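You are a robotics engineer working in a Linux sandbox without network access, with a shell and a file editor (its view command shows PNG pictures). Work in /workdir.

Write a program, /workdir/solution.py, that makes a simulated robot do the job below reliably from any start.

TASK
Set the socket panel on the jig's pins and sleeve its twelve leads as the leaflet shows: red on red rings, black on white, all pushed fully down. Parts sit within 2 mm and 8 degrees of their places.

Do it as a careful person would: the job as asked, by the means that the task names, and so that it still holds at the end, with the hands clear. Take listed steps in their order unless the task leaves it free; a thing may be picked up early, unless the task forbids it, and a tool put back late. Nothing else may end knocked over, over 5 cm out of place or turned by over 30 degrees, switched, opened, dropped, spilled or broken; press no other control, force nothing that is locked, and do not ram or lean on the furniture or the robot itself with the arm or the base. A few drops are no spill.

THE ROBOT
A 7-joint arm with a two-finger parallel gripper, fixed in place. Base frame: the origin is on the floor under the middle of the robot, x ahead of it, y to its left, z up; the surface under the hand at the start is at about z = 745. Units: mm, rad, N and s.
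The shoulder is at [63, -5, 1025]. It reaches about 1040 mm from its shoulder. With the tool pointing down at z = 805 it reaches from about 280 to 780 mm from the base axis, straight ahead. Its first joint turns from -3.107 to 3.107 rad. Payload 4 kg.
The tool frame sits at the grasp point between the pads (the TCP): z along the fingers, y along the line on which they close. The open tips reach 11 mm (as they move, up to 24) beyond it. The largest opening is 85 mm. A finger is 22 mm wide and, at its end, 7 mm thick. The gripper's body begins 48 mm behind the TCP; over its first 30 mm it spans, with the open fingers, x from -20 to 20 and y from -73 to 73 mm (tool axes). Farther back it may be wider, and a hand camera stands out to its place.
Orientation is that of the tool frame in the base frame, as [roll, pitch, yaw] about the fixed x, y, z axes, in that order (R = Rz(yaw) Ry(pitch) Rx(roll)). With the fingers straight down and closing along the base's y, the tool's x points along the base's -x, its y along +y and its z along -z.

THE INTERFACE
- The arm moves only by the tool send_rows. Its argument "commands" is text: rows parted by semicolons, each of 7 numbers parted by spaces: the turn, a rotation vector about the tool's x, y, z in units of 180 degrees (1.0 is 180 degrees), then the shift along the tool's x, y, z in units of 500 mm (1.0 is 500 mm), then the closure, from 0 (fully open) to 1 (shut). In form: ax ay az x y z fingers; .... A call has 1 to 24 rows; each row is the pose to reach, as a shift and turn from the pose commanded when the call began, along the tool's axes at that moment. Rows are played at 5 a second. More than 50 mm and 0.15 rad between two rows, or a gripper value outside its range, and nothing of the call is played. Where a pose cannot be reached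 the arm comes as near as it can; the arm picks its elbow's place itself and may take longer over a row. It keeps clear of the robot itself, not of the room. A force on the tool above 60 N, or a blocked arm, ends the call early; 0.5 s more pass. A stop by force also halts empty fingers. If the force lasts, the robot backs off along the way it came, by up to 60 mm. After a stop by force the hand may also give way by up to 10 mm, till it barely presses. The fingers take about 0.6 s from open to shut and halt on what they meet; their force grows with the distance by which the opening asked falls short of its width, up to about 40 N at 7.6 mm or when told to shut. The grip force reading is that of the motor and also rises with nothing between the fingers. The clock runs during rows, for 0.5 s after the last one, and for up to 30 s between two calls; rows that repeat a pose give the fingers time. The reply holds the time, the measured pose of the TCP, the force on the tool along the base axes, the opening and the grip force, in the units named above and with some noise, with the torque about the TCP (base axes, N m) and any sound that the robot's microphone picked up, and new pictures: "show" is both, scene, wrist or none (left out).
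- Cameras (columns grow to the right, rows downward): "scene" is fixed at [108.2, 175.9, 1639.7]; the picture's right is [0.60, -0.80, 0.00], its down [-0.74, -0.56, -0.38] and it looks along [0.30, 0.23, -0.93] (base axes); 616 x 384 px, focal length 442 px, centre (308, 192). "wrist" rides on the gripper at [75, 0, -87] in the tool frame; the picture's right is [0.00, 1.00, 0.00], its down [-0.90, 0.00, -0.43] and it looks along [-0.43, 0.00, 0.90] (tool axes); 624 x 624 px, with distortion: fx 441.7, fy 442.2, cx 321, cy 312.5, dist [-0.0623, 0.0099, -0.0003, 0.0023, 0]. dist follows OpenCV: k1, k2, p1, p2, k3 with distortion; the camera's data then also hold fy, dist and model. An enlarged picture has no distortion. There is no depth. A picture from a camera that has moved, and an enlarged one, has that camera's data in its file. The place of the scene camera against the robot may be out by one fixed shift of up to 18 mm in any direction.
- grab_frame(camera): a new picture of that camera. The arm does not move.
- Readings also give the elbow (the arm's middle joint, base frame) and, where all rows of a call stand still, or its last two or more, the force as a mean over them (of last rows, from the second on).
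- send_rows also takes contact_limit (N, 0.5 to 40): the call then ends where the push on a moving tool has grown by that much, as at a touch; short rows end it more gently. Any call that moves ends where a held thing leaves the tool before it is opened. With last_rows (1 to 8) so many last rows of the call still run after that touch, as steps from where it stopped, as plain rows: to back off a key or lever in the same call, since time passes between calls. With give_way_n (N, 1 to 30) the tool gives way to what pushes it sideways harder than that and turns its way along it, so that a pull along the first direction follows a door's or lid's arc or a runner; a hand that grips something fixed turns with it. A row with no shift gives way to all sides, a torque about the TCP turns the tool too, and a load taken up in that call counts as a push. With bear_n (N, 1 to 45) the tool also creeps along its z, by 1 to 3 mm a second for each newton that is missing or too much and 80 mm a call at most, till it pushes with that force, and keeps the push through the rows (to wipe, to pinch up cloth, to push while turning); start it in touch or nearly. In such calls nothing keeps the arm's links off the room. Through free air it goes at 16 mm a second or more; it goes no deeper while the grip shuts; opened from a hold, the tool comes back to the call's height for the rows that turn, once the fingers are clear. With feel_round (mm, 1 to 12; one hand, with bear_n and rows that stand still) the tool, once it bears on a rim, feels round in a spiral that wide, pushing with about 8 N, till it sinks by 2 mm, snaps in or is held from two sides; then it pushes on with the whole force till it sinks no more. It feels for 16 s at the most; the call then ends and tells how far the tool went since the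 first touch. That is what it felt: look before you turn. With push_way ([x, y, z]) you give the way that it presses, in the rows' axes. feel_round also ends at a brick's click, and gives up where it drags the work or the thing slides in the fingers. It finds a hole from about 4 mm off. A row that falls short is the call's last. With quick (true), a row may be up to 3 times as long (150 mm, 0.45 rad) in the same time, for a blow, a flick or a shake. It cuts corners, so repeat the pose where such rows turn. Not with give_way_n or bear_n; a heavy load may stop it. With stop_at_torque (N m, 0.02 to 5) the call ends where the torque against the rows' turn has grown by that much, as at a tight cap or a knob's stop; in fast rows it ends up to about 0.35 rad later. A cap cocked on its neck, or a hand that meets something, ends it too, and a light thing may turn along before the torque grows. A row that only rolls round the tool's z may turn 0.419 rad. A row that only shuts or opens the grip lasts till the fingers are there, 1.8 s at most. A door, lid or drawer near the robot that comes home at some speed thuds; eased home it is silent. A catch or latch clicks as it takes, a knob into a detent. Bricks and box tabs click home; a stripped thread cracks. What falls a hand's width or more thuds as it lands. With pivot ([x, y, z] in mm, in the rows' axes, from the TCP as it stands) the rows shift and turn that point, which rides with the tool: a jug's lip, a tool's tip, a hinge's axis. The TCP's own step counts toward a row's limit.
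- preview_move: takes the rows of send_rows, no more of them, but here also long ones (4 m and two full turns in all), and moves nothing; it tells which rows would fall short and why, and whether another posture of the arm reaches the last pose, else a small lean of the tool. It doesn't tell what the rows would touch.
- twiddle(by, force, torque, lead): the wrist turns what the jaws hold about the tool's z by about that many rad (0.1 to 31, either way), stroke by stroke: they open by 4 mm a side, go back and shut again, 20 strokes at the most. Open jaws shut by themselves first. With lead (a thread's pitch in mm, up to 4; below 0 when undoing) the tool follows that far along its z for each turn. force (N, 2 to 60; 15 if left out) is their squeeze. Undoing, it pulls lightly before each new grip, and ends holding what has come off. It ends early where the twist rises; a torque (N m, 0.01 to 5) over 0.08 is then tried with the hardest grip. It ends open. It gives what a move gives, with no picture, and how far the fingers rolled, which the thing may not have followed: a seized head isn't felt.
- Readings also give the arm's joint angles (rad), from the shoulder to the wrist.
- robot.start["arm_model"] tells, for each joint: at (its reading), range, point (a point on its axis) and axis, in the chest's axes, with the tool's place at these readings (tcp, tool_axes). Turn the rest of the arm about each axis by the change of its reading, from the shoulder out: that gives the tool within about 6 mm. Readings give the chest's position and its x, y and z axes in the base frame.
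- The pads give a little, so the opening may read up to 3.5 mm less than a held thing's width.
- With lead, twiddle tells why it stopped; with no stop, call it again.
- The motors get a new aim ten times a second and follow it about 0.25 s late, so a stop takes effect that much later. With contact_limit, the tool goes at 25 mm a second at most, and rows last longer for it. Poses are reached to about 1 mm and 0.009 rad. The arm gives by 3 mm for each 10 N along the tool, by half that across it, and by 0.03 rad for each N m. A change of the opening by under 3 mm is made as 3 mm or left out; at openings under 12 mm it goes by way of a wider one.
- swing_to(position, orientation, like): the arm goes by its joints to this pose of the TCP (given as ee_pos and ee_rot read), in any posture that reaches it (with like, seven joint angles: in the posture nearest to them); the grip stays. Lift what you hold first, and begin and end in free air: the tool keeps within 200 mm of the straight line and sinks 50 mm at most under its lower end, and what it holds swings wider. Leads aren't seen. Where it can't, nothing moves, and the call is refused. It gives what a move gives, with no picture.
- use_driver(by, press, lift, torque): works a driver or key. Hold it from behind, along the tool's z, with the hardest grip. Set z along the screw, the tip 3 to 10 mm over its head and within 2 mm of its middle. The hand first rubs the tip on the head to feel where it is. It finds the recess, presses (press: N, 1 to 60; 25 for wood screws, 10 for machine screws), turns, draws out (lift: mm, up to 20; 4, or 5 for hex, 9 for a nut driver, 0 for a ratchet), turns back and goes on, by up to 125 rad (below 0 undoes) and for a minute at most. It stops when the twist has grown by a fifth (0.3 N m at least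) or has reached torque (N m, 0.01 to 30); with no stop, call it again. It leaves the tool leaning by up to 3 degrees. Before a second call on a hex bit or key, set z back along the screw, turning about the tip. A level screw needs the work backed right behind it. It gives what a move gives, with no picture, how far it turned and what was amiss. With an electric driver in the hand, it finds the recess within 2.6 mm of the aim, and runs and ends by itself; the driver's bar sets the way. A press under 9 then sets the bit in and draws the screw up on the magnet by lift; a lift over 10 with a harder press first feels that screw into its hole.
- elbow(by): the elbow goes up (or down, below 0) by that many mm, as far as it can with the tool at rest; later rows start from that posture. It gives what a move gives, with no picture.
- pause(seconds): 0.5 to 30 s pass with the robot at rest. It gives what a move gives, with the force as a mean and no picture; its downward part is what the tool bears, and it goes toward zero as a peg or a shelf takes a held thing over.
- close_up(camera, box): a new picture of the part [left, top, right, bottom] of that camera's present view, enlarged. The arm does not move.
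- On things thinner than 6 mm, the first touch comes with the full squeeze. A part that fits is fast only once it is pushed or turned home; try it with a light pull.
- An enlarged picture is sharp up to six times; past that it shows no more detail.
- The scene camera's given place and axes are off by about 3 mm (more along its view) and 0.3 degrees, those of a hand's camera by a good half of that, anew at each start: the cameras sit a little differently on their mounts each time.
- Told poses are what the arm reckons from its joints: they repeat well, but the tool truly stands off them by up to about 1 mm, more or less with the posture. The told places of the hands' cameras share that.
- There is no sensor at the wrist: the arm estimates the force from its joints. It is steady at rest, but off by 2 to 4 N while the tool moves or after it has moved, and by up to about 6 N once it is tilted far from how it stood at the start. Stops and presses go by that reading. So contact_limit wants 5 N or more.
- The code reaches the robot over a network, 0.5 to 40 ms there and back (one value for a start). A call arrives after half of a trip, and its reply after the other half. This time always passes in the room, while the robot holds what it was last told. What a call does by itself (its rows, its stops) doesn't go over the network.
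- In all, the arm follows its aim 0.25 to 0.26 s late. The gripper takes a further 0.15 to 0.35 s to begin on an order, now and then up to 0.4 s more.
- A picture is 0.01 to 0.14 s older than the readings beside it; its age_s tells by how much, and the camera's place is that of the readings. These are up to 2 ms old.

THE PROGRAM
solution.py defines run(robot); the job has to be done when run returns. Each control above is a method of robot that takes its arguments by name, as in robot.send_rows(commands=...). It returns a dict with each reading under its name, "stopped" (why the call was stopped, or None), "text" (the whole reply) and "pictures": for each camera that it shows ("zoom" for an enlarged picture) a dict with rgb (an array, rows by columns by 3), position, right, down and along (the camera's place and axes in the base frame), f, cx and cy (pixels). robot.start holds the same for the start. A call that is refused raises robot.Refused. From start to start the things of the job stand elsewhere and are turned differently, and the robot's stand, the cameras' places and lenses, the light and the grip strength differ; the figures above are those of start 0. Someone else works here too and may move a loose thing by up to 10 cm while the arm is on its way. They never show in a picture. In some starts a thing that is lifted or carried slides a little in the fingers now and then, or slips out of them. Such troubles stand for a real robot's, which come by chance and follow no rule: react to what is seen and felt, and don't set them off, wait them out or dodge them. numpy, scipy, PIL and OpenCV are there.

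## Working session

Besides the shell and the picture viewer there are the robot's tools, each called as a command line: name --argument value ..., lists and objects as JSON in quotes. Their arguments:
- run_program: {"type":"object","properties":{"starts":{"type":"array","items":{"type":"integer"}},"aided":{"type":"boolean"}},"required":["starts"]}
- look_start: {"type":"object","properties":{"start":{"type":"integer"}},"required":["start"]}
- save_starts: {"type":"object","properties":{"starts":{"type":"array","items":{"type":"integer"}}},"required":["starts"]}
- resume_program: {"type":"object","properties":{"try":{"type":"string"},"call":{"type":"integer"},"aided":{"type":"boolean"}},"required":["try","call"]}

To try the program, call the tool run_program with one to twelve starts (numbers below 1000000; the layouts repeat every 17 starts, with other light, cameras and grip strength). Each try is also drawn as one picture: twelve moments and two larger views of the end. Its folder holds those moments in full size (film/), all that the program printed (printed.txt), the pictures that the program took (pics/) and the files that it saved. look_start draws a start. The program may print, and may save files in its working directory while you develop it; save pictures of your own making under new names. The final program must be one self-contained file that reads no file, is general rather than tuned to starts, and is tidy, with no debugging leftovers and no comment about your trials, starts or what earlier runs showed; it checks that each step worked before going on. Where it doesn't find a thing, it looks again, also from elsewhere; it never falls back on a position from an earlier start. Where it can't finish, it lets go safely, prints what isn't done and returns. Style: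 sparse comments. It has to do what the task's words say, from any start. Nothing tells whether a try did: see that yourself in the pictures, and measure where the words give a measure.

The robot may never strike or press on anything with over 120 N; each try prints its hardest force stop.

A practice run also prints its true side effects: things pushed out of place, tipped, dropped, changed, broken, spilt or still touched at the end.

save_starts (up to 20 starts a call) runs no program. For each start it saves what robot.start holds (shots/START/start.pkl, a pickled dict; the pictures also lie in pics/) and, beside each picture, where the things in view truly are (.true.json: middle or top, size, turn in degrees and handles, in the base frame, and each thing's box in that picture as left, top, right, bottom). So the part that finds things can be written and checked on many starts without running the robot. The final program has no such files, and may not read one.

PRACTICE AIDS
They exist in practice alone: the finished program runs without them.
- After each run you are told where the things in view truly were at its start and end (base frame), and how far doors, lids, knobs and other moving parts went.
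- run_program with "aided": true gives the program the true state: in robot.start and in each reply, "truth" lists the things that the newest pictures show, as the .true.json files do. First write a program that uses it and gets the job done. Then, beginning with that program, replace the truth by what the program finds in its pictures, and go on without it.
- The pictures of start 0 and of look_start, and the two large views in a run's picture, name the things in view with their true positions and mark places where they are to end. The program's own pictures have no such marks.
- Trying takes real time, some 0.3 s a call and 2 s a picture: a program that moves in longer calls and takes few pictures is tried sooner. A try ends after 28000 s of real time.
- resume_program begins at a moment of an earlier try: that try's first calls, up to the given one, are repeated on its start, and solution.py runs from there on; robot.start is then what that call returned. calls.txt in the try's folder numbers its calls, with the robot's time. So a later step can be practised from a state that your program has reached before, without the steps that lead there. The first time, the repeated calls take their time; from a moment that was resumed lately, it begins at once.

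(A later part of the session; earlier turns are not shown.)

```bash
cd /workdir; cat src/h_job.py
```

```text
# ---------------------------------------------------------------- the job

SEARCH_SPOTS = ((-45, 0), (45, 0), (0, -140), (-180, -80), (180, -80), (-180, 70), (180, 70), (0, 90),
                (-340, -100), (340, -100), (-340, 80), (340, 80), (-150, -230), (150, -230))


class Job:
    def __init__(self, robot):
        self.robot, self.arm, self.world = robot, Arm(robot), World()
        self.seated, self.colours, self.pressed, self.held = False, None, set(), None

    # ------------------------------------------------------------ moving and looking

    def go(self, *goals, load=()):
        """Moves to the first of the goals that the arm can reach from here, and returns it."""
        arm = self.arm
        arm.mend_aim()
        for _ in range(3):
            for goal in goals:
                for path in itertools.islice(routes(arm, self.world, goal, load), 5):
                    if arm.can_follow(path):
                        arm.play(path + path[-1:] * 2)
                        return goal
            arm.unfold() if arm.folded() else arm.raise_elbow()
        raise Trouble('there is no way for the arm')

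    def look_down(self, point, height, leans=(0, 0.25, 0.5)):
        """A picture of a point from about so high above it."""
        self.go(*plan_looks(self.arm, self.world, point, height, leans))
        self.arm.grip(OPEN)
        return self.arm.look()

    def find_bench(self):
        arm = self.arm
        scene = View(self.robot.start['pictures']['scene'])
        ahead = arm.azimuth(scene.at_height(scene.centre + scene.axes[2], TABLE))
        for radius, turn in itertools.product((500, 400), (0, 0.45, -0.45, -0.9, -1.35)):
            azimuth = min(ahead + turn, MAST_AZIMUTH - 0.4)
            if arm.folded():
                arm.unfold()
            arm.move(np.r_[arm.shoulder[:2] + radius * direction(azimuth)[:2], HIGH, azimuth, rad(20)])
            arm.raise_elbow()
            self.world.jig = find_jig([arm.look()])
            if self.world.jig is not None:
                return
        raise Trouble('the jig was not found')

    def survey(self, shift=(0, 0)):
        """Looks over the whole work place from high up."""
        arm, world = self.arm, self.world
        side = np.sign(to_local(world.jig, arm.position)[0]) or 1
        views = []
        for x in (260 * side, 0, -260 * side):
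            point = to_world(world.jig, [x + shift[0], shift[1] - 70, 0])
            goal = np.r_[point[:2], TABLE + 335, arm.azimuth(point), rad(20)]
            arm.move(goal) if world.grid is None else self.go(goal)
            arm.grip(OPEN)
            views.append(arm.look())
        self.refit_jig(views, 5)
        if world.grid is None:
            world.leaflet, world.plates = find_leaflet(views), find_plates(views, world.jig)
        if not self.seated:
            world.panel = find_panel(views, world.jig, 450, TABLE + PANEL_HEIGHT + 4)
        if world.grid is None:
            world.map_clutter(views)
        world.sleeves = find_sleeves(views, world)

    def refit_jig(self, views, reach):
        place, share = fit(views, JIG_OUTLINE, 'white', np.r_[self.world.jig[:2], JIG_TOP, self.world.jig[3], 0],
                           [reach, reach, 0, 0.03, 0], (reach, 2, 1, 0.6))
        in_sight = np.mean([view.sees(to_world(place, JIG_OUTLINE[:, 0])).mean() for view in views])
        if not self.seated and share > 0.6 and in_sight > 0.3:
            self.world.jig = place
            return True
        return False

    def inspect(self, point):
        """Takes a close look from above, or aslant at a standing sleeve, and renews what is known round a point."""
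        world = self.world
        aslant = any(sleeve.upright and apart(sleeve.place, point) < 10 for sleeve in world.sleeves)
        view = self.look_down(np.r_[point[:2], TABLE], 230, (0.35, 0.5) if aslant else (0, 0.25, 0.5))
        self.refit_jig([view], 4)
        if self.seated and apart(point, world.panel) < 100:
            with contextlib.suppress(Trouble):
                self.refit_panel(view)
        for i, (place, size, count) in enumerate(world.plates):
            if view.sees(to_world(place, corners(size))).sum() >= 3:
                place, share = fit([view], rectangle(size), 'white', place, [3, 3, 0, 0.02, 0], (4, 2, 1))
                if share > 0.6:
                    world.plates[i] = place, size, count
        world.sleeves = [sleeve for sleeve in world.sleeves
                         if apart(sleeve.place, point) > 110 or not view.sees(centre_line(sleeve.place)).all()]
        for sleeve in world.sleeves:
            sleeve.inspected = False
        for sleeve in find_sleeves([view], world):
            if all(apart(sleeve.place, other.place) > 6 for other in world.sleeves):
                sleeve.inspected = apart(sleeve.place, point) < 70
                world.sleeves.append(sleeve)

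    # ------------------------------------------------------------ loose sleeves

    def sight(self, sleeve):
        """Measures a sleeve from where the hand is; returns whether it is still as it was thought to lie."""
        view = self.arm.zoom(sleeve.place[:3], 55)
        place, _ = fit([view], sleeve_outline, sleeve.colour, sleeve.place, [4, 4, 0, 0.2, 0], (6, 3.5, 2))
        place, share = fit([view], sleeve_outline, sleeve.colour, place, [1, 1, 0, 0.1, 0], (1.5, 0.8, 0.5))
        if share < 0.45 or not shows_sleeve([view], place, sleeve.colour):
            return None
        return place

    def take_sleeve(self, sleeve, grasp):
        arm = self.arm
        self.go(grasp.hand(sleeve.place) + UP * HOVER)
        arm.grip(grasp.opening)
        place = self.sight(sleeve)
        if place is None or apart(place, sleeve.place) > (3 if sleeve.inspected else 6):
            return False
        reach = fingertip(grasp.width) - fingertip(grasp.opening)
        height, touched = arm.lower(grasp.hand(place), TIP, (24, 16), (8, 3, -7))
        if not touched or height + reach > 1.5:
            arm.rise(HOVER - height)
            return False
        arm.rise(0.6 + reach)
        arm.grip(grasp.shut)
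        if not max(5, grasp.shut + 1.5) < arm.width < 23:
            arm.grip(grasp.opening)
            arm.rise(HOVER)
            return False
        self.held = sleeve, grasp
        self.world.sleeves.remove(sleeve)
        arm.rise(HOVER)
        arm.grip(0)
        if arm.width < 5:
            raise Trouble('a sleeve slipped out of the fingers')
        return True

    def lay_down(self):
        arm, world = self.arm, self.world
        sleeve, grasp = self.held
        if sleeve.upright:
            grasp = Grasp(0, rad(45), 0, 0, 2 * SLEEVE_RADIUS, 9, SLEEVE_RADIUS - 0.5)
        elif arm.width < 9 and abs(np.sin(grasp.turn)) > 0.1:
            grasp = Grasp(0, grasp.tilt, grasp.ahead, 0, 2 * SLEEVE_RADIUS, 9, grasp.depth)
        place = plan_sleeve_spot(arm, world, grasp, sleeve.place)
        self.go(grasp.hand(place) + UP * 40)
        arm.lower(grasp.hand(place), TIP, (7,), (-7,))
        arm.rise(0.5)
        self.let_go(round(arm.width) + 9)
        world.sleeves.append(Sleeve(sleeve.colour, place))
        arm.rise(HOVER)

    def let_go(self, opening):
        self.held = None
        self.arm.grip(opening)

    def roll_out(self, sleeve, hand, shift):
        arm = self.arm
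        self.go(hand + UP * HOVER)
        arm.grip(0)
        place = self.sight(sleeve)
        if place is not None and apart(place, sleeve.place) < 3:
            hand[:2] += place[:2] - sleeve.place[:2]
            height, touched = arm.lower(hand, TIP, (17, 10), (4, -7))
            if touched and abs(height) < 2.5:
                arm.rise(-2)
                arm.move(arm.aim + shift, 1.5)
            arm.rise(HOVER, 6)
        self.inspect(sleeve.place + shift / 2)

    def sweep_out(self, sleeve, hand, shift):
        self.go(hand + UP * 40)
        self.arm.grip(SWEEP_OPENING)
        place = self.sight(sleeve)
        if place is not None and apart(place, sleeve.place) < 3:
            hand[:2] += place[:2] - sleeve.place[:2]
            self.shove(hand, shift, (30, 24), min(6 + 2 * len(self.world.tries(sleeve)), 16))
        self.inspect(sleeve.place + shift / 2)

    def shove(self, hand, shift, heights, force):
        """Comes down beside a thing and slides it along, unless it jams."""
        arm = self.arm
        if not arm.lower(hand, TIP, heights, (0,))[1]:
            arm.play(line(arm.aim, arm.aim + shift, 2.5), contact_limit=force)
            arm.move(arm.aim - 4 * unit(shift))
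        arm.rise(HOVER, 10)

    def choose(self, sleeves, keep):
        """The sleeve that is best to take next, and the grasp for it if there is one."""
        world, plans = self.world, []
        for sleeve in sorted(sleeves, key=lambda sleeve: len(world.tries(sleeve))):
            grasps = upright_grasps() if sleeve.upright else sleeve_grasps()
            grasp = plan_grasp(self.arm, world, sleeve, sleeve.place, grasps, world.tries(sleeve))
            worth = -1 if grasp is None else min(grasp.margin, ROOMY) + 3 * (keep and grasp.ready)
            plans.append((worth - len(world.tries(sleeve)), sleeve, grasp))
            if plans[-1][0] >= ROOMY + 3 * keep:
                break
        return max(plans, key=lambda plan: plan[0])[1:]

    def handle(self, sleeves, keep):
        """One step towards having one of the sleeves in the hand; returns whether it is there and ready."""
        arm, world = self.arm, self.world
        sleeve, grasp = self.choose(sleeves, keep)
        world.failures.append((sleeve.place, None))
        if (grasp is None or grasp.margin < ROOMY) and not sleeve.inspected:
            self.inspect(sleeve.place)
            same = [other for other in world.sleeves if other.colour == sleeve.colour and apart(other.place, sleeve.place) < 8]
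            if not same:
                return False
            sleeve, grasp = self.choose(same, keep)
        wedged = grasp is None or grasp.margin < SNUG
        on_panel = self.seated and sleeve.place[2] > world.panel[2] and world.floor(sleeve.place, 5) == world.panel[2]
        sweeps = wedged and on_panel and plan_sweeps(arm, world, sleeve)
        roll = wedged and not sweeps and not sleeve.upright and plan_roll(arm, world, sleeve)
        if on_panel and (sweeps or roll or grasp):  # working between the leads may loosen their sleeves
            self.pressed.clear()
        if sweeps:
            self.sweep_out(sleeve, *sweeps[(len(world.tries(sleeve)) - 1) % len(sweeps)])
        elif roll:
            self.roll_out(sleeve, *roll)
        elif grasp is None:
            sleeve.inspected = False
        else:
            world.failures[-1] = sleeve.place, grasp
            if not self.take_sleeve(sleeve, grasp):
                self.inspect(sleeve.place)
                return False
            world.failures = [failure for failure in world.failures if apart(failure[0], sleeve.place) > 12]
            if keep and grasp.ready and arm.width < 9:
                return True
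            self.lay_down()
        return False

    def fetch(self, colour):
        for _ in range(30):
            sleeves = [sleeve for sleeve in self.world.sleeves if sleeve.colour == colour]
            if not sleeves:
                self.search(colour)
            elif self.handle(sleeves, True):
                return
        raise Trouble(f'no {colour} sleeve could be taken')

    def search(self, colour):
        """Looks again for a sleeve: from high up, then from close by, spot after spot."""
        world = self.world
        self.survey()
        spots = list(to_world(world.jig, [[x, y, 0] for x, y in SEARCH_SPOTS]))
        for _ in range(3 * len(spots)):
            seen = [sleeve for sleeve in world.sleeves if sleeve.colour == colour]
            if any(sleeve.inspected for sleeve in seen):
                return
            if seen:
                self.inspect(seen[0].place)
            elif spots:
                with contextlib.suppress(Trouble):
                    self.inspect(spots.pop(0))
        raise Trouble(f'no {colour} sleeve was found')

    def clear_jig(self):
        world, checked = self.world, False
        for _ in range(40):
            left = [sleeve for sleeve in world.sleeves if sleeve.place[2] > JIG_BASE and len(world.tries(sleeve)) < 8 and
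                    (np.abs(to_local(world.jig, sleeve.place[:3])[:2]) < np.divide(JIG_SIZE, 2) + 4).all()]
            if left:
                self.handle(left, False)
            elif checked:
                return
            else:
                self.inspect(world.jig)
            checked = not left
        raise Trouble('the jig could not be cleared')

    # ------------------------------------------------------------ the panel

    def sight_panel(self, guess):
        view = self.arm.look()
        place, _ = fit([view], RINGS_OUTLINE, 'ring', np.r_[guess, 0][:6], [5, 5, 4, 0.06, 0.06, 0.08], (6, 3.5, 2))
        place, share = fit([view], RINGS_OUTLINE, 'ring', place, [1, 1, 1.5, 0.02, 0.03, 0.04], (1.5, 0.8, 0.5))
        if share < 0.55 or turned_to_dark([view], place, 'black', 1) is not place:
            return None
        return place

    def search_panel(self):
        """Looks from close by for a panel that the survey missed or saw askew."""
        world = self.world
        spots = [world.panel] * (world.panel is not None) + [to_world(world.jig, [x, y, 0]) for x, y in ((0, 0), *SEARCH_SPOTS[2:])]
        for _ in range(len(spots) + 4):
            with contextlib.suppress(Trouble):
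                spot = spots.pop(0) if spots else world.jig
                view = self.look_down(np.r_[spot[:2], TABLE], 270)
                world.panel = find_panel([view], spot, 240, JIG_TOP)
                if world.panel is not None:
                    return self.inspect(world.panel)
                for row in spot_sockets(view, spot, 240):
                    if not world.behind_leaflet(view, row[:3]) and self.right_panel(row):
                        spots.insert(0, row)
                        break
        raise Trouble('the panel was not found')

    def right_panel(self, row):
        """Looks at a row of sockets from both sides and, if it is the toppled panel, tips that back."""
        arm = self.arm
        panel, agreement = fit_toppled([self.look_down(to_world(row, [0, y, 0]), 250) for y in (50, -50)], row)
        paths = plan_righting(arm, self.world, panel) if agreement > 0.55 else []
        if not paths:
            return False
        above = self.go(*(path[0] + UP * HOVER for path in paths))
        path = min(paths, key=lambda path: abs(wrap(path[0][3] - above[3])))
        arm.grip(0)
        if not arm.lower(path[0], TIP, (25,), (0,))[1]:
            arm.play([arm.unwrapped(place) for place in path], contact_limit=12)
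        arm.rise(HOVER, 5)
        return True

    def seat_panel(self):
        arm, world = self.arm, self.world
        failed = []
        for _ in range(10):
            if world.panel is None or world.panel[2] > TABLE + PANEL_HEIGHT:
                self.search_panel()
            askew = world.panel[2] > TABLE + PANEL_HEIGHT
            if not askew:
                self.clear_jig()
            seat = np.r_[world.jig[:2], JIG_TOP + BOARD, world.jig[3], 0]
            if sits_on(world.panel, seat):
                return
            columns = world.columns()
            grasps = [grasp for grasp in panel_grasps(world.panel)
                      if askew or usable(arm, world, columns, grasp.hand(seat), grasp.opening)]
            grasp = plan_grasp(arm, world, world.panel, world.panel, grasps, failed)
            if grasp is None:
                self.free_panel()
                continue
            if not askew:
                self.go(grasp.hand(seat) + UP * 35)
                arm.grip(OPEN)
                pins, share = fit([arm.look()], JIG_OUTLINE, 'white', world.jig, [3, 3, 3, 0.02, 0], (4, 2, 1, 0.6))
                if share > 0.3:
                    seat = pins + UP * BOARD
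            if not self.take_panel(grasp):
                failed.append(grasp)
            elif askew:
                self.lay_panel()
                self.survey()
            elif self.set_panel(grasp, seat):
                return
        raise Trouble('the panel could not be seated')

    def free_panel(self):
        """Takes a sleeve out of the fingers' way, or slides the panel away from what it stands against."""
        arm, world = self.arm, self.world
        near = [sleeve for sleeve in world.sleeves if apart(sleeve.place, world.panel) < 90 and len(world.tries(sleeve)) < 3]
        bare = copy.copy(world)
        bare.sleeves = []
        if near and plan_grasp(arm, bare, world.panel, world.panel, panel_grasps(world.panel)):
            return self.handle(near, False)
        self.go(plan_shove(arm, world)[0] + UP * HOVER)
        arm.grip(SHOVE_OPENING)
        place = self.sight_panel(world.panel)
        if place is not None:
            world.panel = levelled(place)
            hand, shift = plan_shove(arm, world)
            self.go(hand + UP * 30)
            self.shove(hand, shift, (22,), 8)
        self.survey()

    def take_panel(self, grasp):
        arm, world = self.arm, self.world
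        self.go(grasp.hand(world.panel) + UP * HOVER)
        arm.grip(grasp.opening)
        place = self.sight_panel(world.panel)
        if place is None:
            self.survey()
            return False
        world.panel = place = levelled(place)
        height, touched = arm.lower(grasp.hand(place), TIP, (30, 16), (0,))
        if not touched or height < grasp.depth - 5.5:
            if touched:
                arm.rise(2.5)
            arm.grip(0)
            if 30 < arm.width < 55:
                self.held, world.panel = (place, grasp), None
                arm.rise(HOVER - 15, 10)
                return True
            arm.grip(grasp.opening)
        arm.rise(HOVER)
        self.inspect(place)
        return False

    def set_panel(self, grasp, seat):
        """Lowers the panel onto the pins, lets go, and returns whether it is then seen to sit on them."""
        arm, world = self.arm, self.world
        self.go(grasp.hand(seat) + UP * 24, load=[panel_load(seat, grasp)])
        place = seat + UP * 24
        for nudge in ((0, 0), (0, 0), (1.2, 0), (-1.2, 0), (0, 1.2), (0, -1.2)):
            place = self.sight_panel(place)
            if place is None or abs(place[5]) > 0.12:
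                raise Trouble('the panel is not seen level in the hand')
            point, turn = (place[:3] - arm.position) @ arm.axes, wrap(arm.place[3] - place[3])
            goal = hand_at(to_world(seat, [*nudge, 0]), point, seat[3] + turn, arm.place[4] - place[4] * np.cos(turn))
            height, touched = arm.lower(goal, point, (20, 14, 10.5), (-6,))
            if touched and 1.5 < height < 7.5:
                arm.feel(arm.aim - UP * (height + 8), 1.0, 12)
            place = self.sight_panel(np.r_[arm.where(point), seat[3:]])
            if place is not None and sits_on(place, seat):
                break
            arm.rise(24 - height, 6)
            place = seat + UP * 24
        else:
            raise Trouble('the panel does not go onto the pins')
        self.let_go(grasp.opening)
        arm.rise(35, 8)
        world.panel = self.sight_panel(seat)
        return world.panel is not None and sits_on(world.panel, seat)

    def lay_panel(self):
        arm = self.arm
        taken, grasp = self.held
        hand = grasp.hand(plan_panel_spot(arm, self.world, grasp, taken))
        self.go(hand + UP * 50, load=[panel_load(taken, grasp)])
        arm.lower(hand, TIP, (35,), (-10,))
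        self.let_go(grasp.opening + 8)
        arm.rise(HOVER, 10)

    def read_rings(self):
        """Glare pales a red ring, so each counts by its reddest look from several sides."""
        world = self.world
        rings = circle(np.zeros(3), RING - 1.7, 16)[:, 0]
        redness = np.full(len(LEADS), -1.0)
        for count, (x, y) in enumerate(((70, -30), (-70, -30), (0, -110), (0, 30), (140, 0), (-140, 0))):
            view = self.look_down(to_world(world.panel, [x, y, 0]), 200)
            place, share = fit([view], RINGS_OUTLINE, 'ring', world.panel[:5], [3, 3, 0, 0.02, 0], (4, 2, 1))
            for i, lead in enumerate(to_world(place, LEADS)):
                if share > 0.5 and view.sees(lead + rings).all():
                    redness[i] = max(redness[i], np.median(view.sample('red', lead + rings)))
            if count and redness.min() > -1 and (redness > 0.17).sum() == SLEEVES['red']:
                return ['red' if value > 0.17 else 'black' for value in redness]
        raise Trouble('the colours of the rings could not be read')

    # ------------------------------------------------------------ sleeving

    def refit_panel(self, view):
        world = self.world
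        bare = copy.copy(view)
        bare.free = view.free.copy()
        for lead in world.leads()[list(world.sleeved)]:
            bare.hide(lead + np.arange(2, RESTING, 2)[:, None] * [0, 0, 1], SLEEVE_RADIUS + 1)
        place, _ = fit([bare], RINGS_OUTLINE, 'ring', np.r_[world.panel[:4], 0], [3, 3, 0, 0.003, 0], (4.5, 2.5))
        place, share = fit([bare], RINGS_OUTLINE, 'ring', place, [1, 1, 1, 0.005, 0], (1.5, 0.8, 0.5))
        if share < 0.4:
            raise Trouble('the rings are not seen where they were')
        world.panel = place

    def sight_lead(self, index):
        """Measures a lead's foot anew by the rings round it, and tells whether it wears its sleeve."""
        view = self.arm.zoom(self.world.leads()[index], 90)
        self.refit_panel(view)
        lead = self.world.leads()[index]
        return lead, stands_at(view, lead, self.colours[index])

    def check_leads(self):
        """Renews which leads wear their sleeves, by a slanting look that tells a sleeve from its ring."""
        world = self.world
        view = self.look_down(world.panel, 170, (0.5, 0.6, 0.4))
        self.refit_panel(view)
        for index, lead in enumerate(world.leads()):
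            if view.sees(lead + np.array([[0, 0, 0], [0, 0, RESTING]])).all():
                worn = stands_at(view, lead, self.colours[index])
                world.sleeved = world.sleeved | {index} if worn else world.sleeved - {index}
        self.pressed &= world.sleeved

    def sight_held(self, colour):
        """The lower end of the held sleeve in the tool's axes and the hand's tilt that sets it upright."""
        arm = self.arm
        view = arm.zoom(arm.where(HELD), 30)
        image = view.maps[colour] - 0.5 * view.rgb[..., 1] / view.level
        fits = [fit([view], sleeve_outline, image, np.r_[arm.where(HELD + [ahead, 0, 0]), arm.place[3], arm.place[4] - PICK_TILT],
                    [0.4, 0.4, 1.5, 0, 0.1], (reach, 1, 0.8, 0.4)) for ahead, reach in ((0.5, 1), (2, 1), (-1, 1), (0, 3))]
        place, share = max(fits, key=lambda result: result[1])
        mouth = (to_world(place, [-SLEEVE_LENGTH / 2, 0, 0]) - arm.position) @ arm.axes
        tilt = arm.place[4] + np.pi / 2 - place[4]
        if share < 0.4 or abs(tilt - MOUNT_TILT) > 0.2 or np.linalg.norm(mouth - MOUTH) > 4.5:
            return None
        return mouth, tilt

    def has_entered(self, lead, colour):
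        held = self.sight_held(colour)
        if held is None:
            return False
        mouth = self.arm.where(held[0])
        return apart(mouth, lead) < 2.2 and mouth[2] < lead[2] + LEAD_HEIGHT - 2

    def mount(self, index, colour):
        """Slips the held sleeve over a lead, or lays it down again where that does not work."""
        arm, world = self.arm, self.world
        waiting = self.go(*plan_mount(arm, world, world.leads()[index]))
        heading = waiting[3]
        for nudge in (0, 1.3, -1.3, 2.5, -2.5):
            held = self.sight_held(colour)
            if held is None:  # once more, against another background
                self.go(waiting + np.r_[25 * direction(heading), 0, 0])
                held = self.sight_held(colour)
                self.go(waiting)
            if held is None:
                break
            (mouth, tilt), (lead, worn) = held, self.sight_lead(index)
            if worn:
                world.sleeved.add(index)
                break
            goal = hand_at(lead + nudge * direction(heading) + [0, 0, LEAD_HEIGHT], mouth, heading, tilt)
            depth = free_depth(world.columns(), goal)
            if not depth:
                break
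            height, touched = arm.lower(goal, mouth, (12, 7, 3), (-depth,))
            if height < -3 and (not touched or self.has_entered(lead, colour)):
                self.let_go(12)
                world.sleeved.add(index)
                arm.rise(12 - height, 6)
                arm.move(arm.aim + np.r_[-25 * direction(heading), 0, 0])
                if not self.sight_lead(index)[1]:
                    raise Trouble(f'a {colour} sleeve missed its lead')
                return
            arm.rise(12 - height, 5)
            self.go(waiting)
        self.lay_down()

    def press(self, index):
        """Pushes a sleeve home with the edge of the shut fingertips on its rim, beside the lead."""
        arm, world = self.arm, self.world
        columns, top = world.columns(), np.array([0, 0, RESTING])
        hands = [hand_at(world.leads()[index] + top, PRESS_POINT, world.panel[3] + rad(turn), 0) for turn in (45, 135, -45, -135)]
        hands = [hand for hand in hands if usable(arm, world, columns, hand, 0, 20)]
        hands.sort(key=lambda hand: abs(arm.unwrapped(hand)[3] - arm.aim[3]))
        heading = self.go(*(hand + UP * 15 for hand in hands))[3]
        arm.grip(0)
        (lead, worn), nudge = self.sight_lead(index), 0.0
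        if not worn:
            raise Trouble('a sleeve is gone from its lead')
        for _ in range(6):
            goal = hand_at(lead + top + nudge * direction(heading), PRESS_POINT, heading, 0)
            height, touched = arm.lower(goal, PRESS_POINT, (9, 5), (-9,))
            home = touched and -2.8 < height < 1.3 and self.push(lead[2] + RESTING)
            arm.move(goal + UP * 15, 8)
            if home:
                self.pressed.add(index)
                return
            nudge += -0.7 if touched and height > 0.8 else 0.6
        raise Trouble('a sleeve does not go home')

    def push(self, rim):
        """Bears down from a touch, harder and harder; returns whether the sleeve snapped home or was home already."""
        arm = self.arm
        while arm.reply['force'][2] < 50 and arm.position[2] - arm.aim[2] < 32:
            arm.play(line(arm.aim, arm.aim - UP * (2 if arm.reply['force'][2] > 33 else 6), 1.5))
            if 'snap' in arm.reply['text']:
                return True
            if arm.where(PRESS_POINT)[2] < rim - 4:
                return False
        return arm.where(PRESS_POINT)[2] < rim - 1.2

    # ------------------------------------------------------------ all of it

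    def work(self):
        world = self.world
        if world.jig is None:
            self.find_bench()
        if self.colours:
            self.check_leads()
        self.survey()
        if not self.seated:
            self.seat_panel()
            self.seated = True
        self.colours = self.colours or self.read_rings()
        self.clear_jig()
        self.sleeve_all()
        self.check_leads()
        if len(self.pressed) < len(LEADS):
            raise Trouble('a sleeve is not seen on its lead')

    def sleeve_all(self):
        world = self.world
        for colour in SLEEVES:
            for index in [i for i in range(len(LEADS)) if self.colours[i] == colour]:
                for _ in range(4):
                    if index not in world.sleeved:
                        self.fetch(colour)
                        self.mount(index, colour)
                if index not in world.sleeved:
                    raise Trouble(f'a {colour} sleeve could not be put on')
            for index in sorted(world.sleeved - self.pressed):
                self.press(index)

    def stand_clear(self):
        """Lifts the hand and puts down what it holds."""
        arm = self.arm
        if self.held and (arm.width < 4 or 'left the tool' in str(arm.reply['stopped'])):
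            self.let_go(self.held[1].opening)
        arm.rise(max(0, TABLE + 110 - arm.aim[2]))
        if self.held:
            self.lay_down() if isinstance(self.held[0], Sleeve) else self.lay_panel()

    def withdraw(self):
        self.stand_clear()
        if self.world.grid is not None:
            self.go(*plan_looks(self.arm, self.world, self.world.jig, 280, (0.25, 0, 0.5)))

    def report(self):
        if not self.seated:
            print('Not done: the panel is not on the pins.')
        if len(self.pressed) < len(LEADS):
            print(f'Not done: {len(LEADS) - len(self.world.sleeved)} leads are bare and '
                  f'{len(self.world.sleeved - self.pressed)} sleeves are not pushed home.')


def run(robot):
    job, setbacks = Job(robot), []
    while setbacks.count(len(job.world.sleeved)) < 7:
        try:
            job.stand_clear()
            job.work()
            break
        except (Trouble, robot.Refused) as trouble:
            print(f'Trouble: {trouble}.')
            setbacks.append(len(job.world.sleeved))
    try:
        job.withdraw()
    except (Trouble, robot.Refused) as trouble:
        print(f'Trouble: {trouble}.')
    job.report()
```

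```bash
cd /workdir; cat src/g_plan.py src/f_world.py; grep RES runs/066_start309/printed.txt
```

```text
# ---------------------------------------------------------------- planning

PICK_TILT, MOUNT_TILT, PICK_LEAD = rad(-30), rad(60), 6.5
HOVER, SHOVE_OPENING, SWEEP_OPENING = 60.0, 71, 64.5
TIP = np.array([0, 0, fingertip(0)])
HELD = TIP + [11 - 7.3, 0, 0]
MOUTH = HELD + SLEEVE_LENGTH / 2 * np.array([-np.cos(PICK_TILT), 0, -np.sin(PICK_TILT)])
PRESS_POINT = TIP + [12.3, 0, 0]
TIGHT, SNUG, ROOMY = 0.6, 1.2, 3.5


class Grasp:
    """A way to take a thing: the hand's turn and tilt, and where its lowest point goes beside the thing's middle."""

    def __init__(self, turn, tilt, ahead, aside, width, spare, depth, worth=0.0):
        self.turn, self.tilt, self.ahead, self.aside, self.depth, self.worth = turn, tilt, ahead, aside, depth, worth
        self.width, self.opening, self.margin = round(width), round(width + spare, 1), spare / 2 - abs(aside)
        self.shut = 0
        self.ready = (tilt, ahead, width) == (PICK_TILT, PICK_LEAD, 2 * SLEEVE_RADIUS)

    def hand(self, place):
        heading = place[3] + self.turn
        point = place[:3] + self.ahead * direction(heading) + self.aside * direction(heading + np.pi / 2)
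        low = [-11 * np.sign(self.tilt), 0, fingertip(self.width)]
        return hand_at(point - [0, 0, self.depth], low, heading, self.tilt)


def sleeve_grasps():
    """Across the sleeve, by its ends, or askew; only the first kind holds it ready for a lead."""
    askew = (15, -15, 78, -78, 66, -66, 30, -30, 45, -45, 55, -55)
    ways = [(0, PICK_TILT, PICK_LEAD, 2.0)]
    ways += [(0, rad(tilt), ahead, 0) for tilt, ahead in ((0, 0), (0, 7), (0, -7), (0, 12), (0, -12), (30, -2), (-30, 2))]
    ways += [(90, rad(tilt), ahead, 0) for tilt, ahead in ((0, 0), (0, 4), (0, -4), (25, -2), (-25, 2), (40, -1), (0, 7), (0, -7))]
    ways += [(0, 0, ahead, -0.3) for ahead in (16, -16)] + [(90, 0, ahead, -0.6) for ahead in (9, -9)]
    ways += [(turn, 0, ahead, -0.6) for turn in askew for ahead in (0, 4.5, -4.5)]
    steep = (40, -0.5), (52, 1), (25, -2), (-25, 2), (60, 1.5)
    ways += [(turn, rad(tilt), ahead, -0.3) for turn in (0, 90) for tilt, ahead in steep]
    ways += [(turn, rad(8), ahead, -0.8) for ahead in (-7, -3, 1) for turn in (0, 90, *askew) if ahead < 0 or abs(turn) < 40]
    ways += [(90, rad(8), -18, -1)]
    ways += [(turn, rad(tilt), ahead, -1.1 - 0.1 * i) for i, turn in enumerate(askew[:8]) for tilt, ahead in steep]
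    for (turn, tilt, ahead, worth), (spare, aside), flip in itertools.product(
            ways, ((9, 0), (5.5, 0), (5.5, 1.3), (5.5, -1.3), (5.5, 2), (5.5, -2)), (0, np.pi)):
        width = SLEEVE_LENGTH * abs(np.sin(rad(turn))) + 2 * SLEEVE_RADIUS * np.cos(rad(turn))
        yield Grasp(rad(turn) + flip, tilt, ahead, aside, width, spare, SLEEVE_RADIUS - 0.5, worth)


def upright_grasps():
    for ahead, turn, spare in itertools.product((0, 6, -6), range(0, 360, 15), (9, 5.5)):
        yield Grasp(rad(turn), 0, ahead, 0, 2 * SLEEVE_RADIUS, spare, SLEEVE_LENGTH / 2 - 0.5)


def panel_grasps(panel):
    sag = PANEL_SIZE[1] / 2 * abs(np.sin(panel[5]))
    for share, tilt, ahead, depth, spare, turn in itertools.product(
            (1, 0.7, 0.4) if sag else (1,), (0, rad(15), rad(-15)), (0, 13, -13, 26, -26, 39, -39, 52, -52),
            (5.5, 3.5), (14, 6), (0, np.pi)):
        depth += share * sag + 8 * abs(tilt) - ahead * np.cos(turn) * np.sin(panel[4])
        yield Grasp(turn, tilt, ahead - 11 * np.sign(tilt), 0, PANEL_SIZE[1], spare, depth)


def panel_load(panel, grasp):
    """The held panel's lower outline in the tool's axes."""
    hand, outline = grasp.hand(panel), corners(PANEL_SIZE, z=-PANEL_HEIGHT)
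    points = np.linspace(outline, np.roll(outline, 1, axis=0), 12).reshape(-1, 3)
    return (to_world(panel, points) - hand[:3]) @ tool_axes(hand)


def hand_gap(world, columns, place, opening, load=()):
    """How much room the hand has, apart from the fingertips."""
    points = tool_point(place, np.vstack([hand_points(opening), *load]))
    return min(gap(columns, points), points[:, 2].min() - TABLE, world.tall_gap(points) - 8)


def usable(arm, world, columns, place, opening, lift=HOVER, beside=(12, 2)):
    """Whether the arm gets to a place, with so much room beside tall things for the hand and for the fingers."""
    hand, fingers = (tool_point(place, points) for points in (hand_points(opening), finger_points(opening, opening, 6)))
    return (world.tall_gap(hand) > beside[0] and world.tall_gap(fingers) > beside[1]
            and min(gap(columns, hand), hand[:, 2].min() - TABLE) > 4
            and min(arm.posture(place)[1], arm.posture(place + UP * lift)[1]) > 0.1)


def plan_grasp(arm, world, thing, place, grasps, failed=()):
    """The first of the grasps with room to spare, else the one with the most."""
    def rank(grasp):
        if grasp.margin < TIGHT:
            return -np.inf
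        repeats = sum((grasp.turn, grasp.tilt, grasp.ahead) == (other.turn, other.tilt, other.ahead) for other in failed if other)
        return min(grasp.margin, 2 * SNUG) + min(grasp.worth, 4 * (grasp.margin - SNUG)) - 1.5 * repeats
    columns = world.columns(without=thing)
    tall = columns[columns[:, 5] > place[2] + 15]
    beside = np.maximum(np.subtract((5, 2), 1.5 * failed.count(None)), (1, -6))  # at last the fingers may brush the leaflet
    best, best_rank, fits = None, -np.inf, {}
    for grasp in grasps:
        way = grasp.turn, grasp.tilt, grasp.ahead
        if rank(grasp) > best_rank and fits.get(way, True):
            hand = grasp.hand(place)
            higher = columns[columns[:, 5] > place[2] - grasp.depth]
            grasp.margin = min(grasp.margin, gap(higher, tool_point(hand, finger_points(grasp.opening, grasp.width)), 5))
            if rank(grasp) > best_rank and gap(tall, tool_point(hand, finger_points(grasp.opening, 0)), 5) < TIGHT:
                # if the thing turns, the fingers must not shut on what stands between them
                grasp.shut, grasp.worth = (grasp.width - 4) * (grasp.width > 12), grasp.worth - 1
                grasp.margin = min(grasp.margin, gap(tall, tool_point(hand, finger_points(grasp.opening, grasp.shut)), 5))
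            if rank(grasp) > best_rank:
                fits[way] = usable(arm, world, columns, hand, grasp.opening, beside=beside)
                if fits[way] and not usable(arm, world, columns, hand, grasp.opening):
                    grasp.worth = min(grasp.worth, 0) - 0.4
                if fits[way] and rank(grasp) > best_rank:
                    best, best_rank = grasp, rank(grasp)
    return best


def free_places(arm, world, grasp, near, z):
    """Places on the bare table where the hand can put a thing down, the handiest first."""
    columns, home = world.columns(), to_world(world.jig, [0, -90, 0])
    spots = Grid(world.jig, 400, 20).points(TABLE + 1).reshape(-1, 3)
    for spot in sorted(spots, key=lambda spot: apart(spot, near) + 2 * apart(spot, home)):
        if world.on_table(spot, 60) and gap(columns, spot[None], 50) > 36 and world.tall_gap(spot[None]) > 50:
            for turn in (0, 0.8, -0.8, 1.6, -1.6, 2.4, -2.4, 3.1):
                place = np.r_[spot[:2], z, near[3] + turn, 0]
                if usable(arm, world, columns, grasp.hand(place), grasp.opening):
                    yield place


def plan_sleeve_spot(arm, world, grasp, near):
    """A place to lay a held sleeve, from which it can be taken ready for a lead."""
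    for place in free_places(arm, world, grasp, near, TABLE + SLEEVE_RADIUS):
        if plan_grasp(arm, world, None, place, [other for other in sleeve_grasps() if other.ready and other.margin > ROOMY]):
            return place
    raise Trouble('there is no free place to lay a sleeve')


def plan_panel_spot(arm, world, grasp, near):
    columns = world.columns()
    under = np.array([[x, y, -PANEL_HEIGHT] for x in range(-90, 91, 10) for y in range(-40, 41, 10) if abs(x) < 30 or abs(y) < 35])
    for place in free_places(arm, world, grasp, near, TABLE + PANEL_HEIGHT):
        points = to_world(place, under)
        if gap(columns, points) > 8 and world.tall_gap(points) > 20 and all(world.on_table(point, 25) for point in points):
            return place
    raise Trouble('there is no free place to set the panel down')


def plan_roll(arm, world, sleeve):
    """Where shut fingertips bear on a wedged sleeve, and the shift of theirs that rolls it out the farthest."""
    columns = world.columns(without=sleeve)
    place, tip = sleeve.place, np.array([0, 0, fingertip(0)])
    top = place[:3] + [0, 0, SLEEVE_RADIUS]
    walls, higher = columns[columns[:, 5] > place[2]], columns[columns[:, 5] > top[2] + 0.5]
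    options = []
    for way in (direction(place[3] + np.pi / 2), direction(place[3] - np.pi / 2)):
        openness = []
        for distance in range(16):
            points = centre_line(place, 3) + distance * way
            gaps = [gap(walls, point[None]) for point in points]
            if world.floor(points[1], -3) != world.floor(place) or (distance and min(gaps) < min(least, 4) - 0.3):
                break
            least = min(gaps) if not distance else least
            openness.append(np.mean(gaps))
        for turn, ahead, aside in itertools.product(np.arange(12) * np.pi / 6, np.arange(-9, 9.1, 1.5), (0, 3, -3, 6, -6)):
            hand = hand_at(top + ahead * way + aside * direction(place[3]), tip, place[3] + turn, 0)
            under = top - np.arange(-1, 17)[:, None, None] * way + [[2], [-2]] * direction(place[3])
            covered = (np.abs(to_local(hand, under)[..., :2]) < (11, 7)).all(axis=(1, 2))
            distance = min(np.argmin(np.r_[covered, False]) - 2, len(openness) - 1)
            if distance > 0:
                options.append((openness[distance] - openness[0] - 0.1 * abs(aside), hand, np.r_[2 * distance * way, 0, 0]))
    for gain, hand, shift in sorted(options, key=lambda option: -option[0]):
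        if (gain > 0.3 and all(gap(higher, tool_point(hand + k * shift - UP * 0.3, finger_points(0, 0)), 5) > 0.9 for k in (0, 0.5, 1))
                and usable(arm, world, columns, hand, 0) and usable(arm, world, columns, hand + shift, 0)):
            return hand, shift
    return None


def plan_sweeps(arm, world, sleeve):
    """Where one finger goes behind a sleeve that is between the leads, and its shift that pushes it out."""
    columns, fingers = world.columns(without=sleeve), finger_points(SWEEP_OPENING, SWEEP_OPENING)
    low = np.r_[sleeve.place[:2], world.panel[2] + 2]
    higher, fingers = columns[columns[:, 5] > low[2]], fingers[fingers[:, 2] > fingertip(SWEEP_OPENING) - 8]
    plans = []
    for heading, end in zip(world.panel[3] + np.arange(4) * np.pi / 2, (79, 21.5, 79, 21.5)):
        way, across = direction(heading), direction(heading + np.pi / 2)
        half = SLEEVE_RADIUS * way if sleeve.upright else SLEEVE_LENGTH / 2 * direction(sleeve.place[3])
        rear = min(low - half, low + half, key=lambda point: point @ way)
        slant, along = abs(unit(half) @ across), (low - world.panel[:3]) @ way
        if slant > 0.6 and end - along > 13:  # lying across, it would jam between the next two leads
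            end = 0 if end < PANEL_SIZE[1] and along > -17 else along
        distance = end + 2 - along
        if distance < 4:
            continue
        options = []
        for aside, side, turn in itertools.product(np.arange(-6, 6.1, 1), (1, -1), (0, np.pi)):
            point = rear - (13 + SLEEVE_RADIUS * slant) * way + (aside + side * (SWEEP_OPENING / 2 + 3.5)) * across
            hand = hand_at(point, [0, 0, fingertip(SWEEP_OPENING)], heading + turn, 0)
            room = min(gap(higher, tool_point(hand, fingers) + step * way, 2.5) for step in np.linspace(0, distance, 12))
            if room > 1 and usable(arm, world, columns, hand, SWEEP_OPENING):
                options.append((room - 0.3 * abs(aside) - 6 * slant - 0.02 * distance, hand, np.r_[distance * way, 0, 0]))
        plans += sorted(options, key=lambda option: -option[0])[:1]
    return [plan[1:] for plan in sorted(plans, key=lambda plan: -plan[0])]


def plan_shove(arm, world):
    """Where the parted fingers stand beside a row of leads, and their shift that slides the panel into the open."""
    panel, columns = world.panel, world.columns(without=world.panel)
    outline = to_world(panel, rectangle(PANEL_SIZE, z=-PANEL_HEIGHT)[:, 0])
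    options = []
    for side, turn in itertools.product((1, -1), (np.pi / 2, -np.pi / 2)):
        hand = hand_at(to_world(panel, [0, -28 * side, 8]), [0, 0, fingertip(SHOVE_OPENING)], panel[3] + turn, 0)
        shift = np.r_[33 * side * direction(panel[3] + np.pi / 2), 0, 0]
        room = min(gap(columns[columns[:, 4] > 20], outline + shift[:3], 60), world.tall_gap(outline + shift[:3]))
        if (room > 0 and gap(columns, tool_point(hand, finger_points(SHOVE_OPENING, SHOVE_OPENING))) > 1
                and all(usable(arm, world, columns, place, SHOVE_OPENING) for place in (hand, hand + shift))):
            options.append((room, hand, shift))
    if not options:
        raise Trouble('the panel cannot be got at')
    return max(options, key=lambda option: option[0])[1:]


def plan_righting(arm, world, panel):
    """The way of the shut fingertips that rolls a toppled panel, by a long edge, back towards its sockets."""
    edges, place = [], panel
    while place[5] > rad(75):
        edges.append(to_world(place, [0, PANEL_SIZE[1] / 2, 0]))
        pivot, turn = lowest_point(place), Rotation.from_rotvec(-0.1 * direction(panel[3]))
        place = np.r_[pivot + turn.apply(place[:3] - pivot), place[3:5], place[5] - 0.1]
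    ahead, columns = direction(panel[3] + np.pi / 2), world.columns()
    tips = np.array([edges[0] - 8 * ahead, *edges]) - 11 * ahead - [0, 0, 5]
    paths = [[hand_at(tip, TIP, panel[3] + turn, 0) for tip in tips] for turn in (np.pi / 2, -np.pi / 2)]
    return [path for path in paths if usable(arm, world, columns, path[0], 0) and usable(arm, world, columns, path[-1], 0)]


def routes(arm, world, goal, load):
    """Ways to a place that keep the hand and its load clear, the lowest and shortest first.

    The hand turns far only while it is upright, since the wrist may else flip over.
    """
    def room(place):
        return hand_gap(world, columns, place, arm.opening, [finger_points(arm.opening, arm.opening, 6), *load])
    columns, start, goal = world.columns(), arm.aim, arm.unwrapped(goal)
    least = min(12, room(start) - 1, room(goal) - 1)
    azimuth = min((arm.azimuth(start) + arm.azimuth(goal)) / 2, MAST_AZIMUTH - 0.5)
    upright = abs(goal[3] - start[3]) > 0.5 and np.abs([start[4], goal[4]]).max() > 0.1
    for rise, radius in sorted(itertools.product((0, 30, 70, 130, 220), (0, 560, 440)), key=lambda way: way[0] + 80 * bool(way[1])):
        z = min(start[2], goal[2]) + rise
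        first, last = (np.r_[place[:2], max(z, place[2]), place[3:]] for place in (start, goal)) if rise else (start, goal)
        if radius:
            middle = [np.r_[arm.shoulder[:2] + radius * direction(azimuth)[:2], max(z, TABLE + 110)]] * 2
        else:
            middle = [first[:3] + share * (last - first)[:3] for share in (0.25, 0.75)]
        turning = [np.r_[middle[0], start[3], 0], np.r_[middle[1], goal[3], 0]] if upright or radius else []
        stops = [start, first, *turning, last, goal]
        path = [place for a, b in zip(stops, stops[1:]) if np.abs(b - a).max() > 1e-6 for place in line(a, b)] or [goal]
        if all(room(place) > least and arm.posture(place)[1] > 0 for place in path[:-1]):
            yield path


def plan_looks(arm, world, point, height, leans):
    """Places from which the camera is aimed at a point, those with the first lean and easy joints first."""
    columns, options = world.columns(), []
    for (rank, lean), higher, turn in itertools.product(enumerate(leans), (0, 50), (0, 0.7, -0.7, 1.4, -1.4)):
        heading = arm.azimuth(point) + turn
        eye = point[:3] + (height + higher) * ([0, 0, 1] - np.tan(lean) * direction(heading))
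        place = hand_at(eye, arm.lens.centre, heading, rad(25) + lean)
        room = arm.posture(place)[1]
        if room > 0.15:
            options.append((rank + higher / 100 + 0.1 * abs(turn) - min(room, 0.5), place))
    places = (place for _, place in sorted(options, key=lambda option: option[0]))
    return list(itertools.islice((place for place in places if hand_gap(world, columns, place, OPEN) > 12), 6))


def free_depth(columns, hand):
    """How far the hand can bring a sleeve down a lead before the fingers come near another."""
    return next((depth for depth in (8, 7, 6, 5, 4) if gap(columns, tool_point(hand - UP * depth, finger_points(12, 7))) > 0.9), 0)


def plan_mount(arm, world, lead):
    """Places from which the held sleeve and the lead are both seen, headed so that the sleeve can go on deep."""
    columns, tip = world.columns(), lead + [0, 0, LEAD_HEIGHT]
    options = []
    for heading in world.panel[3] + rad(np.arange(0, 360, 7.5)):
        aside = direction(heading + np.pi / 2)
        shift = 13 * aside * np.sign(aside @ (world.panel[:3] - lead)) - 45 * direction(heading) + [0, 0, 12]
        hand, waiting = (hand_at(point, MOUTH, heading, MOUNT_TILT) for point in (tip, tip + shift))
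        room = min(arm.posture(hand)[1], arm.posture(waiting)[1], 0.5)
        depth = free_depth(columns, hand) if room > 0.1 else 0
        if depth:
            options.append((room + 0.04 * depth - 0.01 * abs(arm.unwrapped(hand)[3] - arm.aim[3]), hand - UP * depth, waiting))
    chosen = []
    for _, hand, waiting in sorted(options, key=lambda option: -option[0]):
        if (len(chosen) < 4 and all(abs(wrap(hand[3] - other[3])) > 0.3 for other in chosen)
                and usable(arm, world, columns, hand, 12, 20) and usable(arm, world, columns, waiting, 12, 20)):
            chosen.append(waiting)
    return chosen

# ---------------------------------------------------------------- what stands on the table

class Sleeve:
    def __init__(self, colour, place):
        self.colour, self.place, self.upright, self.inspected = colour, place, place[4] > 1, False


class World:
    """The things seen so far, as columns that stand on the table."""

    def __init__(self):
        self.jig = self.panel = self.leaflet = self.grid = None
        self.plates, self.sleeves, self.sleeved, self.failures = [], [], set(), []

    def tries(self, sleeve):
        """The grasps that failed near a sleeve, and None for each other try that did not get it."""
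        return [grasp for place, grasp in self.failures if apart(place, sleeve.place) < 12]

    def leads(self):
        return to_world(self.panel, LEADS)

    def floors(self):
        """What a sleeve can lie on, highest first: place, size and top."""
        floors = [(self.jig, JIG_SIZE, JIG_BASE)] + [(place, size, PLATE_TOP) for place, size, _ in self.plates]
        if self.panel is not None:
            floors.append((self.panel, PANEL_SIZE, self.panel[2]))
        return sorted(floors, key=lambda floor: -floor[2])

    def floor(self, point, margin=0.0):
        for place, size, top in self.floors():
            if (np.abs(to_local(place, point[:3])[:2]) < np.divide(size, 2) + margin).all():
                return top
        return TABLE

    def columns(self, without=None):
        """Rows of x, y, heading, half length, half width and top."""
        rows = []

        def add(place, spots, size, top):
            for x, y, _ in (to_world(place, [*spot[:2], 0]) for spot in spots):
                rows.append((x, y, place[3], size[0] / 2, size[1] / 2, top))
        add(self.jig, [(0, 0)], JIG_SIZE, JIG_BASE)
        add(self.jig, [(-BLOCK_X, 0), (BLOCK_X, 0)], BLOCK_SIZE, JIG_TOP)
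        add(self.jig, [(0, 0)], RIB_SIZE, JIG_TOP)
        add(self.jig, PINS, (4.5, 4.5), PIN_TOP)
        for place, size, count in self.plates:
            add(place, [(0, 0)], size, PLATE_TOP)
            add(place, [(32 * (i + 0.5 - count / 2), y) for i in range(count) for y in (-18, 18)], (2, 2), PLATE_TOP + 7)
        if self.panel is not None and without is not self.panel:
            add(self.panel, [(0, 0)], PANEL_SIZE, self.panel[2])
            add(self.panel, LEADS, (2, 2), self.panel[2] + LEAD_HEIGHT)
            add(self.panel, LEADS[list(self.sleeved)], (7, 7), self.panel[2] + RESTING)
        for sleeve in self.sleeves:
            length, height = (2 * SLEEVE_RADIUS, SLEEVE_LENGTH)[::1 if sleeve.upright else -1]
            if sleeve is not without:
                add(sleeve.place, [(0, 0)], (length, 2 * SLEEVE_RADIUS), sleeve.place[2] + height / 2)
        return np.array(rows)

    def leaflet_gap(self, points):
        if self.leaflet is None:
            return np.full(points.shape[:-1], np.inf)
        x, y, z = np.moveaxis(to_local(self.leaflet, points), -1, 0)
        return np.max([np.abs(x) - LEAFLET_WIDTH / 2, z * np.sin(LEAFLET_LEAN) - y * np.cos(LEAFLET_LEAN),
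                       y - LEAFLET_DEPTH, z - LEAFLET_HEIGHT], axis=0)

    def tall_gap(self, points):
        """How far points are from the leaflet and from things that are not part of the job."""
        i, j = np.clip(self.grid.cells(points).round().astype(int), 0, self.grid.n - 1).T
        return min(self.leaflet_gap(points).min(), np.maximum(self.to_clutter[j, i], points[:, 2] - CLUTTER_TOP).min())

    def map_clutter(self, views):
        """Marks what covers the table in every view and is none of the known things."""
        self.grid = grid = Grid(self.jig, 700, 5)
        points = grid.points(TABLE)
        green, seen = np.zeros((2, grid.n, grid.n), bool)
        for view in views:
            visible = view.sees(points) & ~self.behind_leaflet(view, points)
            green |= visible & (view.sample('green', points) > 0.07)
            seen |= visible
        table = np.zeros(green.shape, np.uint8)
        cv2.fillConvexPoly(table, cv2.convexHull(cv2.findNonZero(opened(green, 5))), 1)
        known = np.zeros(green.shape, np.uint8)
        for place, size, _ in self.floors():
            cv2.fillConvexPoly(known, grid.cells(to_world(place, corners(np.add(size, 40)))).round().astype(np.int32), 1)
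        clutter = opened(seen & ~green & (known == 0) & (cv2.erode(table, np.ones((5, 5), np.uint8)) > 0), 5)
        self.to_clutter = cv2.distanceTransform(1 - clutter, cv2.DIST_L2, 5) * grid.step - 15
        self.to_edge = cv2.distanceTransform(table, cv2.DIST_L2, 5) * grid.step

    def behind_leaflet(self, view, points):
        steps = np.linspace(0, 0.8, 17).reshape(-1, *[1] * points.ndim)
        return self.leaflet_gap(points + steps * (view.centre - points)).min(axis=0) < 4

    def behind_sleeved(self, view, point):
        return any(apart(view.at_height(point, self.panel[2] + height), self.leads()[i]) < 5
                   for i in self.sleeved for height in (0, 5, 10, 15, 20))

    def on_table(self, point, margin):
        i, j = np.clip(self.grid.cells(point).round().astype(int), 0, self.grid.n - 1)
        return self.to_edge[j, i] > margin and self.to_clutter[j, i] > 0


def opened(mask, size):
    return cv2.morphologyEx(mask.astype(np.uint8), cv2.MORPH_OPEN, np.ones((size, size), np.uint8))


def gap(columns, points, most=25.0):
    """How far the nearest point is from the columns; below zero where one is inside."""
    points = points[points[:, 2] < columns[:, 5].max(initial=0) + most]
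    if not len(points):
        return most
    low, high = points.min(axis=0), points.max(axis=0)
    reach = np.hypot(columns[:, 3], columns[:, 4])[:, None] + most
    near = (columns[:, :2] + reach > low[:2]).all(axis=1) & (columns[:, :2] - reach < high[:2]).all(axis=1)
    x, y, heading, length, width, top = columns[near & (columns[:, 5] + most > low[2])].T[:, :, None]
    dx, dy = points[:, 0] - x, points[:, 1] - y
    out = np.array([np.abs(dx * np.cos(heading) + dy * np.sin(heading)) - length,
                    np.abs(dy * np.cos(heading) - dx * np.sin(heading)) - width, points[:, 2] - top])
    distance = np.linalg.norm(np.maximum(out, 0), axis=0) + np.minimum(out.max(axis=0), 0)
    return float(distance.min(initial=most))


def settle_sleeve(views, world, colour, guess):
    """Fits a sleeve that the first view shows at guess, trying each thing that it may lie or stand on."""
    best, best_share = None, 0.0
    poses = (SLEEVE_RADIUS, 0, float(guess[4] < 1)), (SLEEVE_LENGTH / 2, np.pi / 2, 0.72)
    for (height, tilt, trust), top in itertools.product(poses, {TABLE, *(floor[2] for floor in world.floors())}):
        place = np.r_[views[0].at_height(guess[:3], top + height), guess[3], tilt]
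        if trust > best_share and top in (world.floor(place, 4), world.floor(place, -4)):
            place, share = fit(views, sleeve_outline, colour, place, [3, 3, 0, 0.3, 0], (4, 2.5, 1.5, 1))
            if top != world.floor(place, 2) or any(world.floor(point) > top for point in centre_line(place)):
                share *= 0.7
            if share * trust > best_share:
                best, best_share = place, share * trust
    return best, best_share


def find_sleeves(views, world):
    """The loose sleeves, the clearest first."""
    def is_new(line):
        return all(np.linalg.norm((line[:, None] - centre_line(other.place))[..., :2], axis=2).min() > 4.5
                   for other in sleeves)

    def is_own_bore(view, place):
        top = place[:3] + [0, 0, SLEEVE_LENGTH / 2]
        return place[4] < 1 or all(apart(view.at_height(top, other.place[2]), other.place) > 15 for other in sleeves)

    def has_room(place):
        higher = columns[columns[:, 5] > place[2] + SLEEVE_RADIUS + 0.5]
        return np.median([gap(higher, point[None]) for point in centre_line(place)]) > 1.2
    spotted, sleeves, columns = [], [], world.columns()
    for view in views:
        middle = view.at_height(view.centre + view.axes[2], TABLE)
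        half = view.centre[2] - TABLE
        for colour, guess, score in (spot_sleeves(view, middle, half, TABLE + SLEEVE_RADIUS)
                                     + spot_upright(view, middle, half, TABLE + SLEEVE_LENGTH)):
            if world.on_table(guess, 0) and not world.behind_leaflet(view, guess[:3]) and not world.behind_sleeved(view, guess[:3]):
                spotted.append((score * unit(view.centre - guess[:3])[2], colour, guess, view))
    for score, colour, guess, view in sorted(spotted, key=lambda spot: -spot[0]):
        if is_new(guess[None, :3]) and shows_sleeve([view], guess, colour):
            near = [view] + [other for other in views if other is not view and unit(other.centre - guess[:3])[2] > 0.7]
            place, share = settle_sleeve(near, world, colour, guess)
            if (share > 0.5 and is_new(centre_line(place)) and is_own_bore(view, place)
                    and shows_sleeve(near, place, colour) and has_room(place)):
                sleeves.append(Sleeve(colour, place))
    return sleeves
RES (120, -5) G(turn90 t40 a-1 s0 o29.0 m4.5) laid 0.3 fetched in 184
RES (-40, -4.5) G(turn90 t40 a-1 s0 o29.0 m4.5) laid -0.1 fetched in 120
RES (20, -8) G(turn270 t0 a9 s0 o29.0 m4.5) laid -0.7 fetched in 126
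RES (-228, 60) n/a
RES restage G(turn180 t-30 a6.5 s0 o16 m4.5)
RES (-150, -11) the arm fell short
    builtins.print("RES",loc,str(e)[:50]); job.stand_clear()
```

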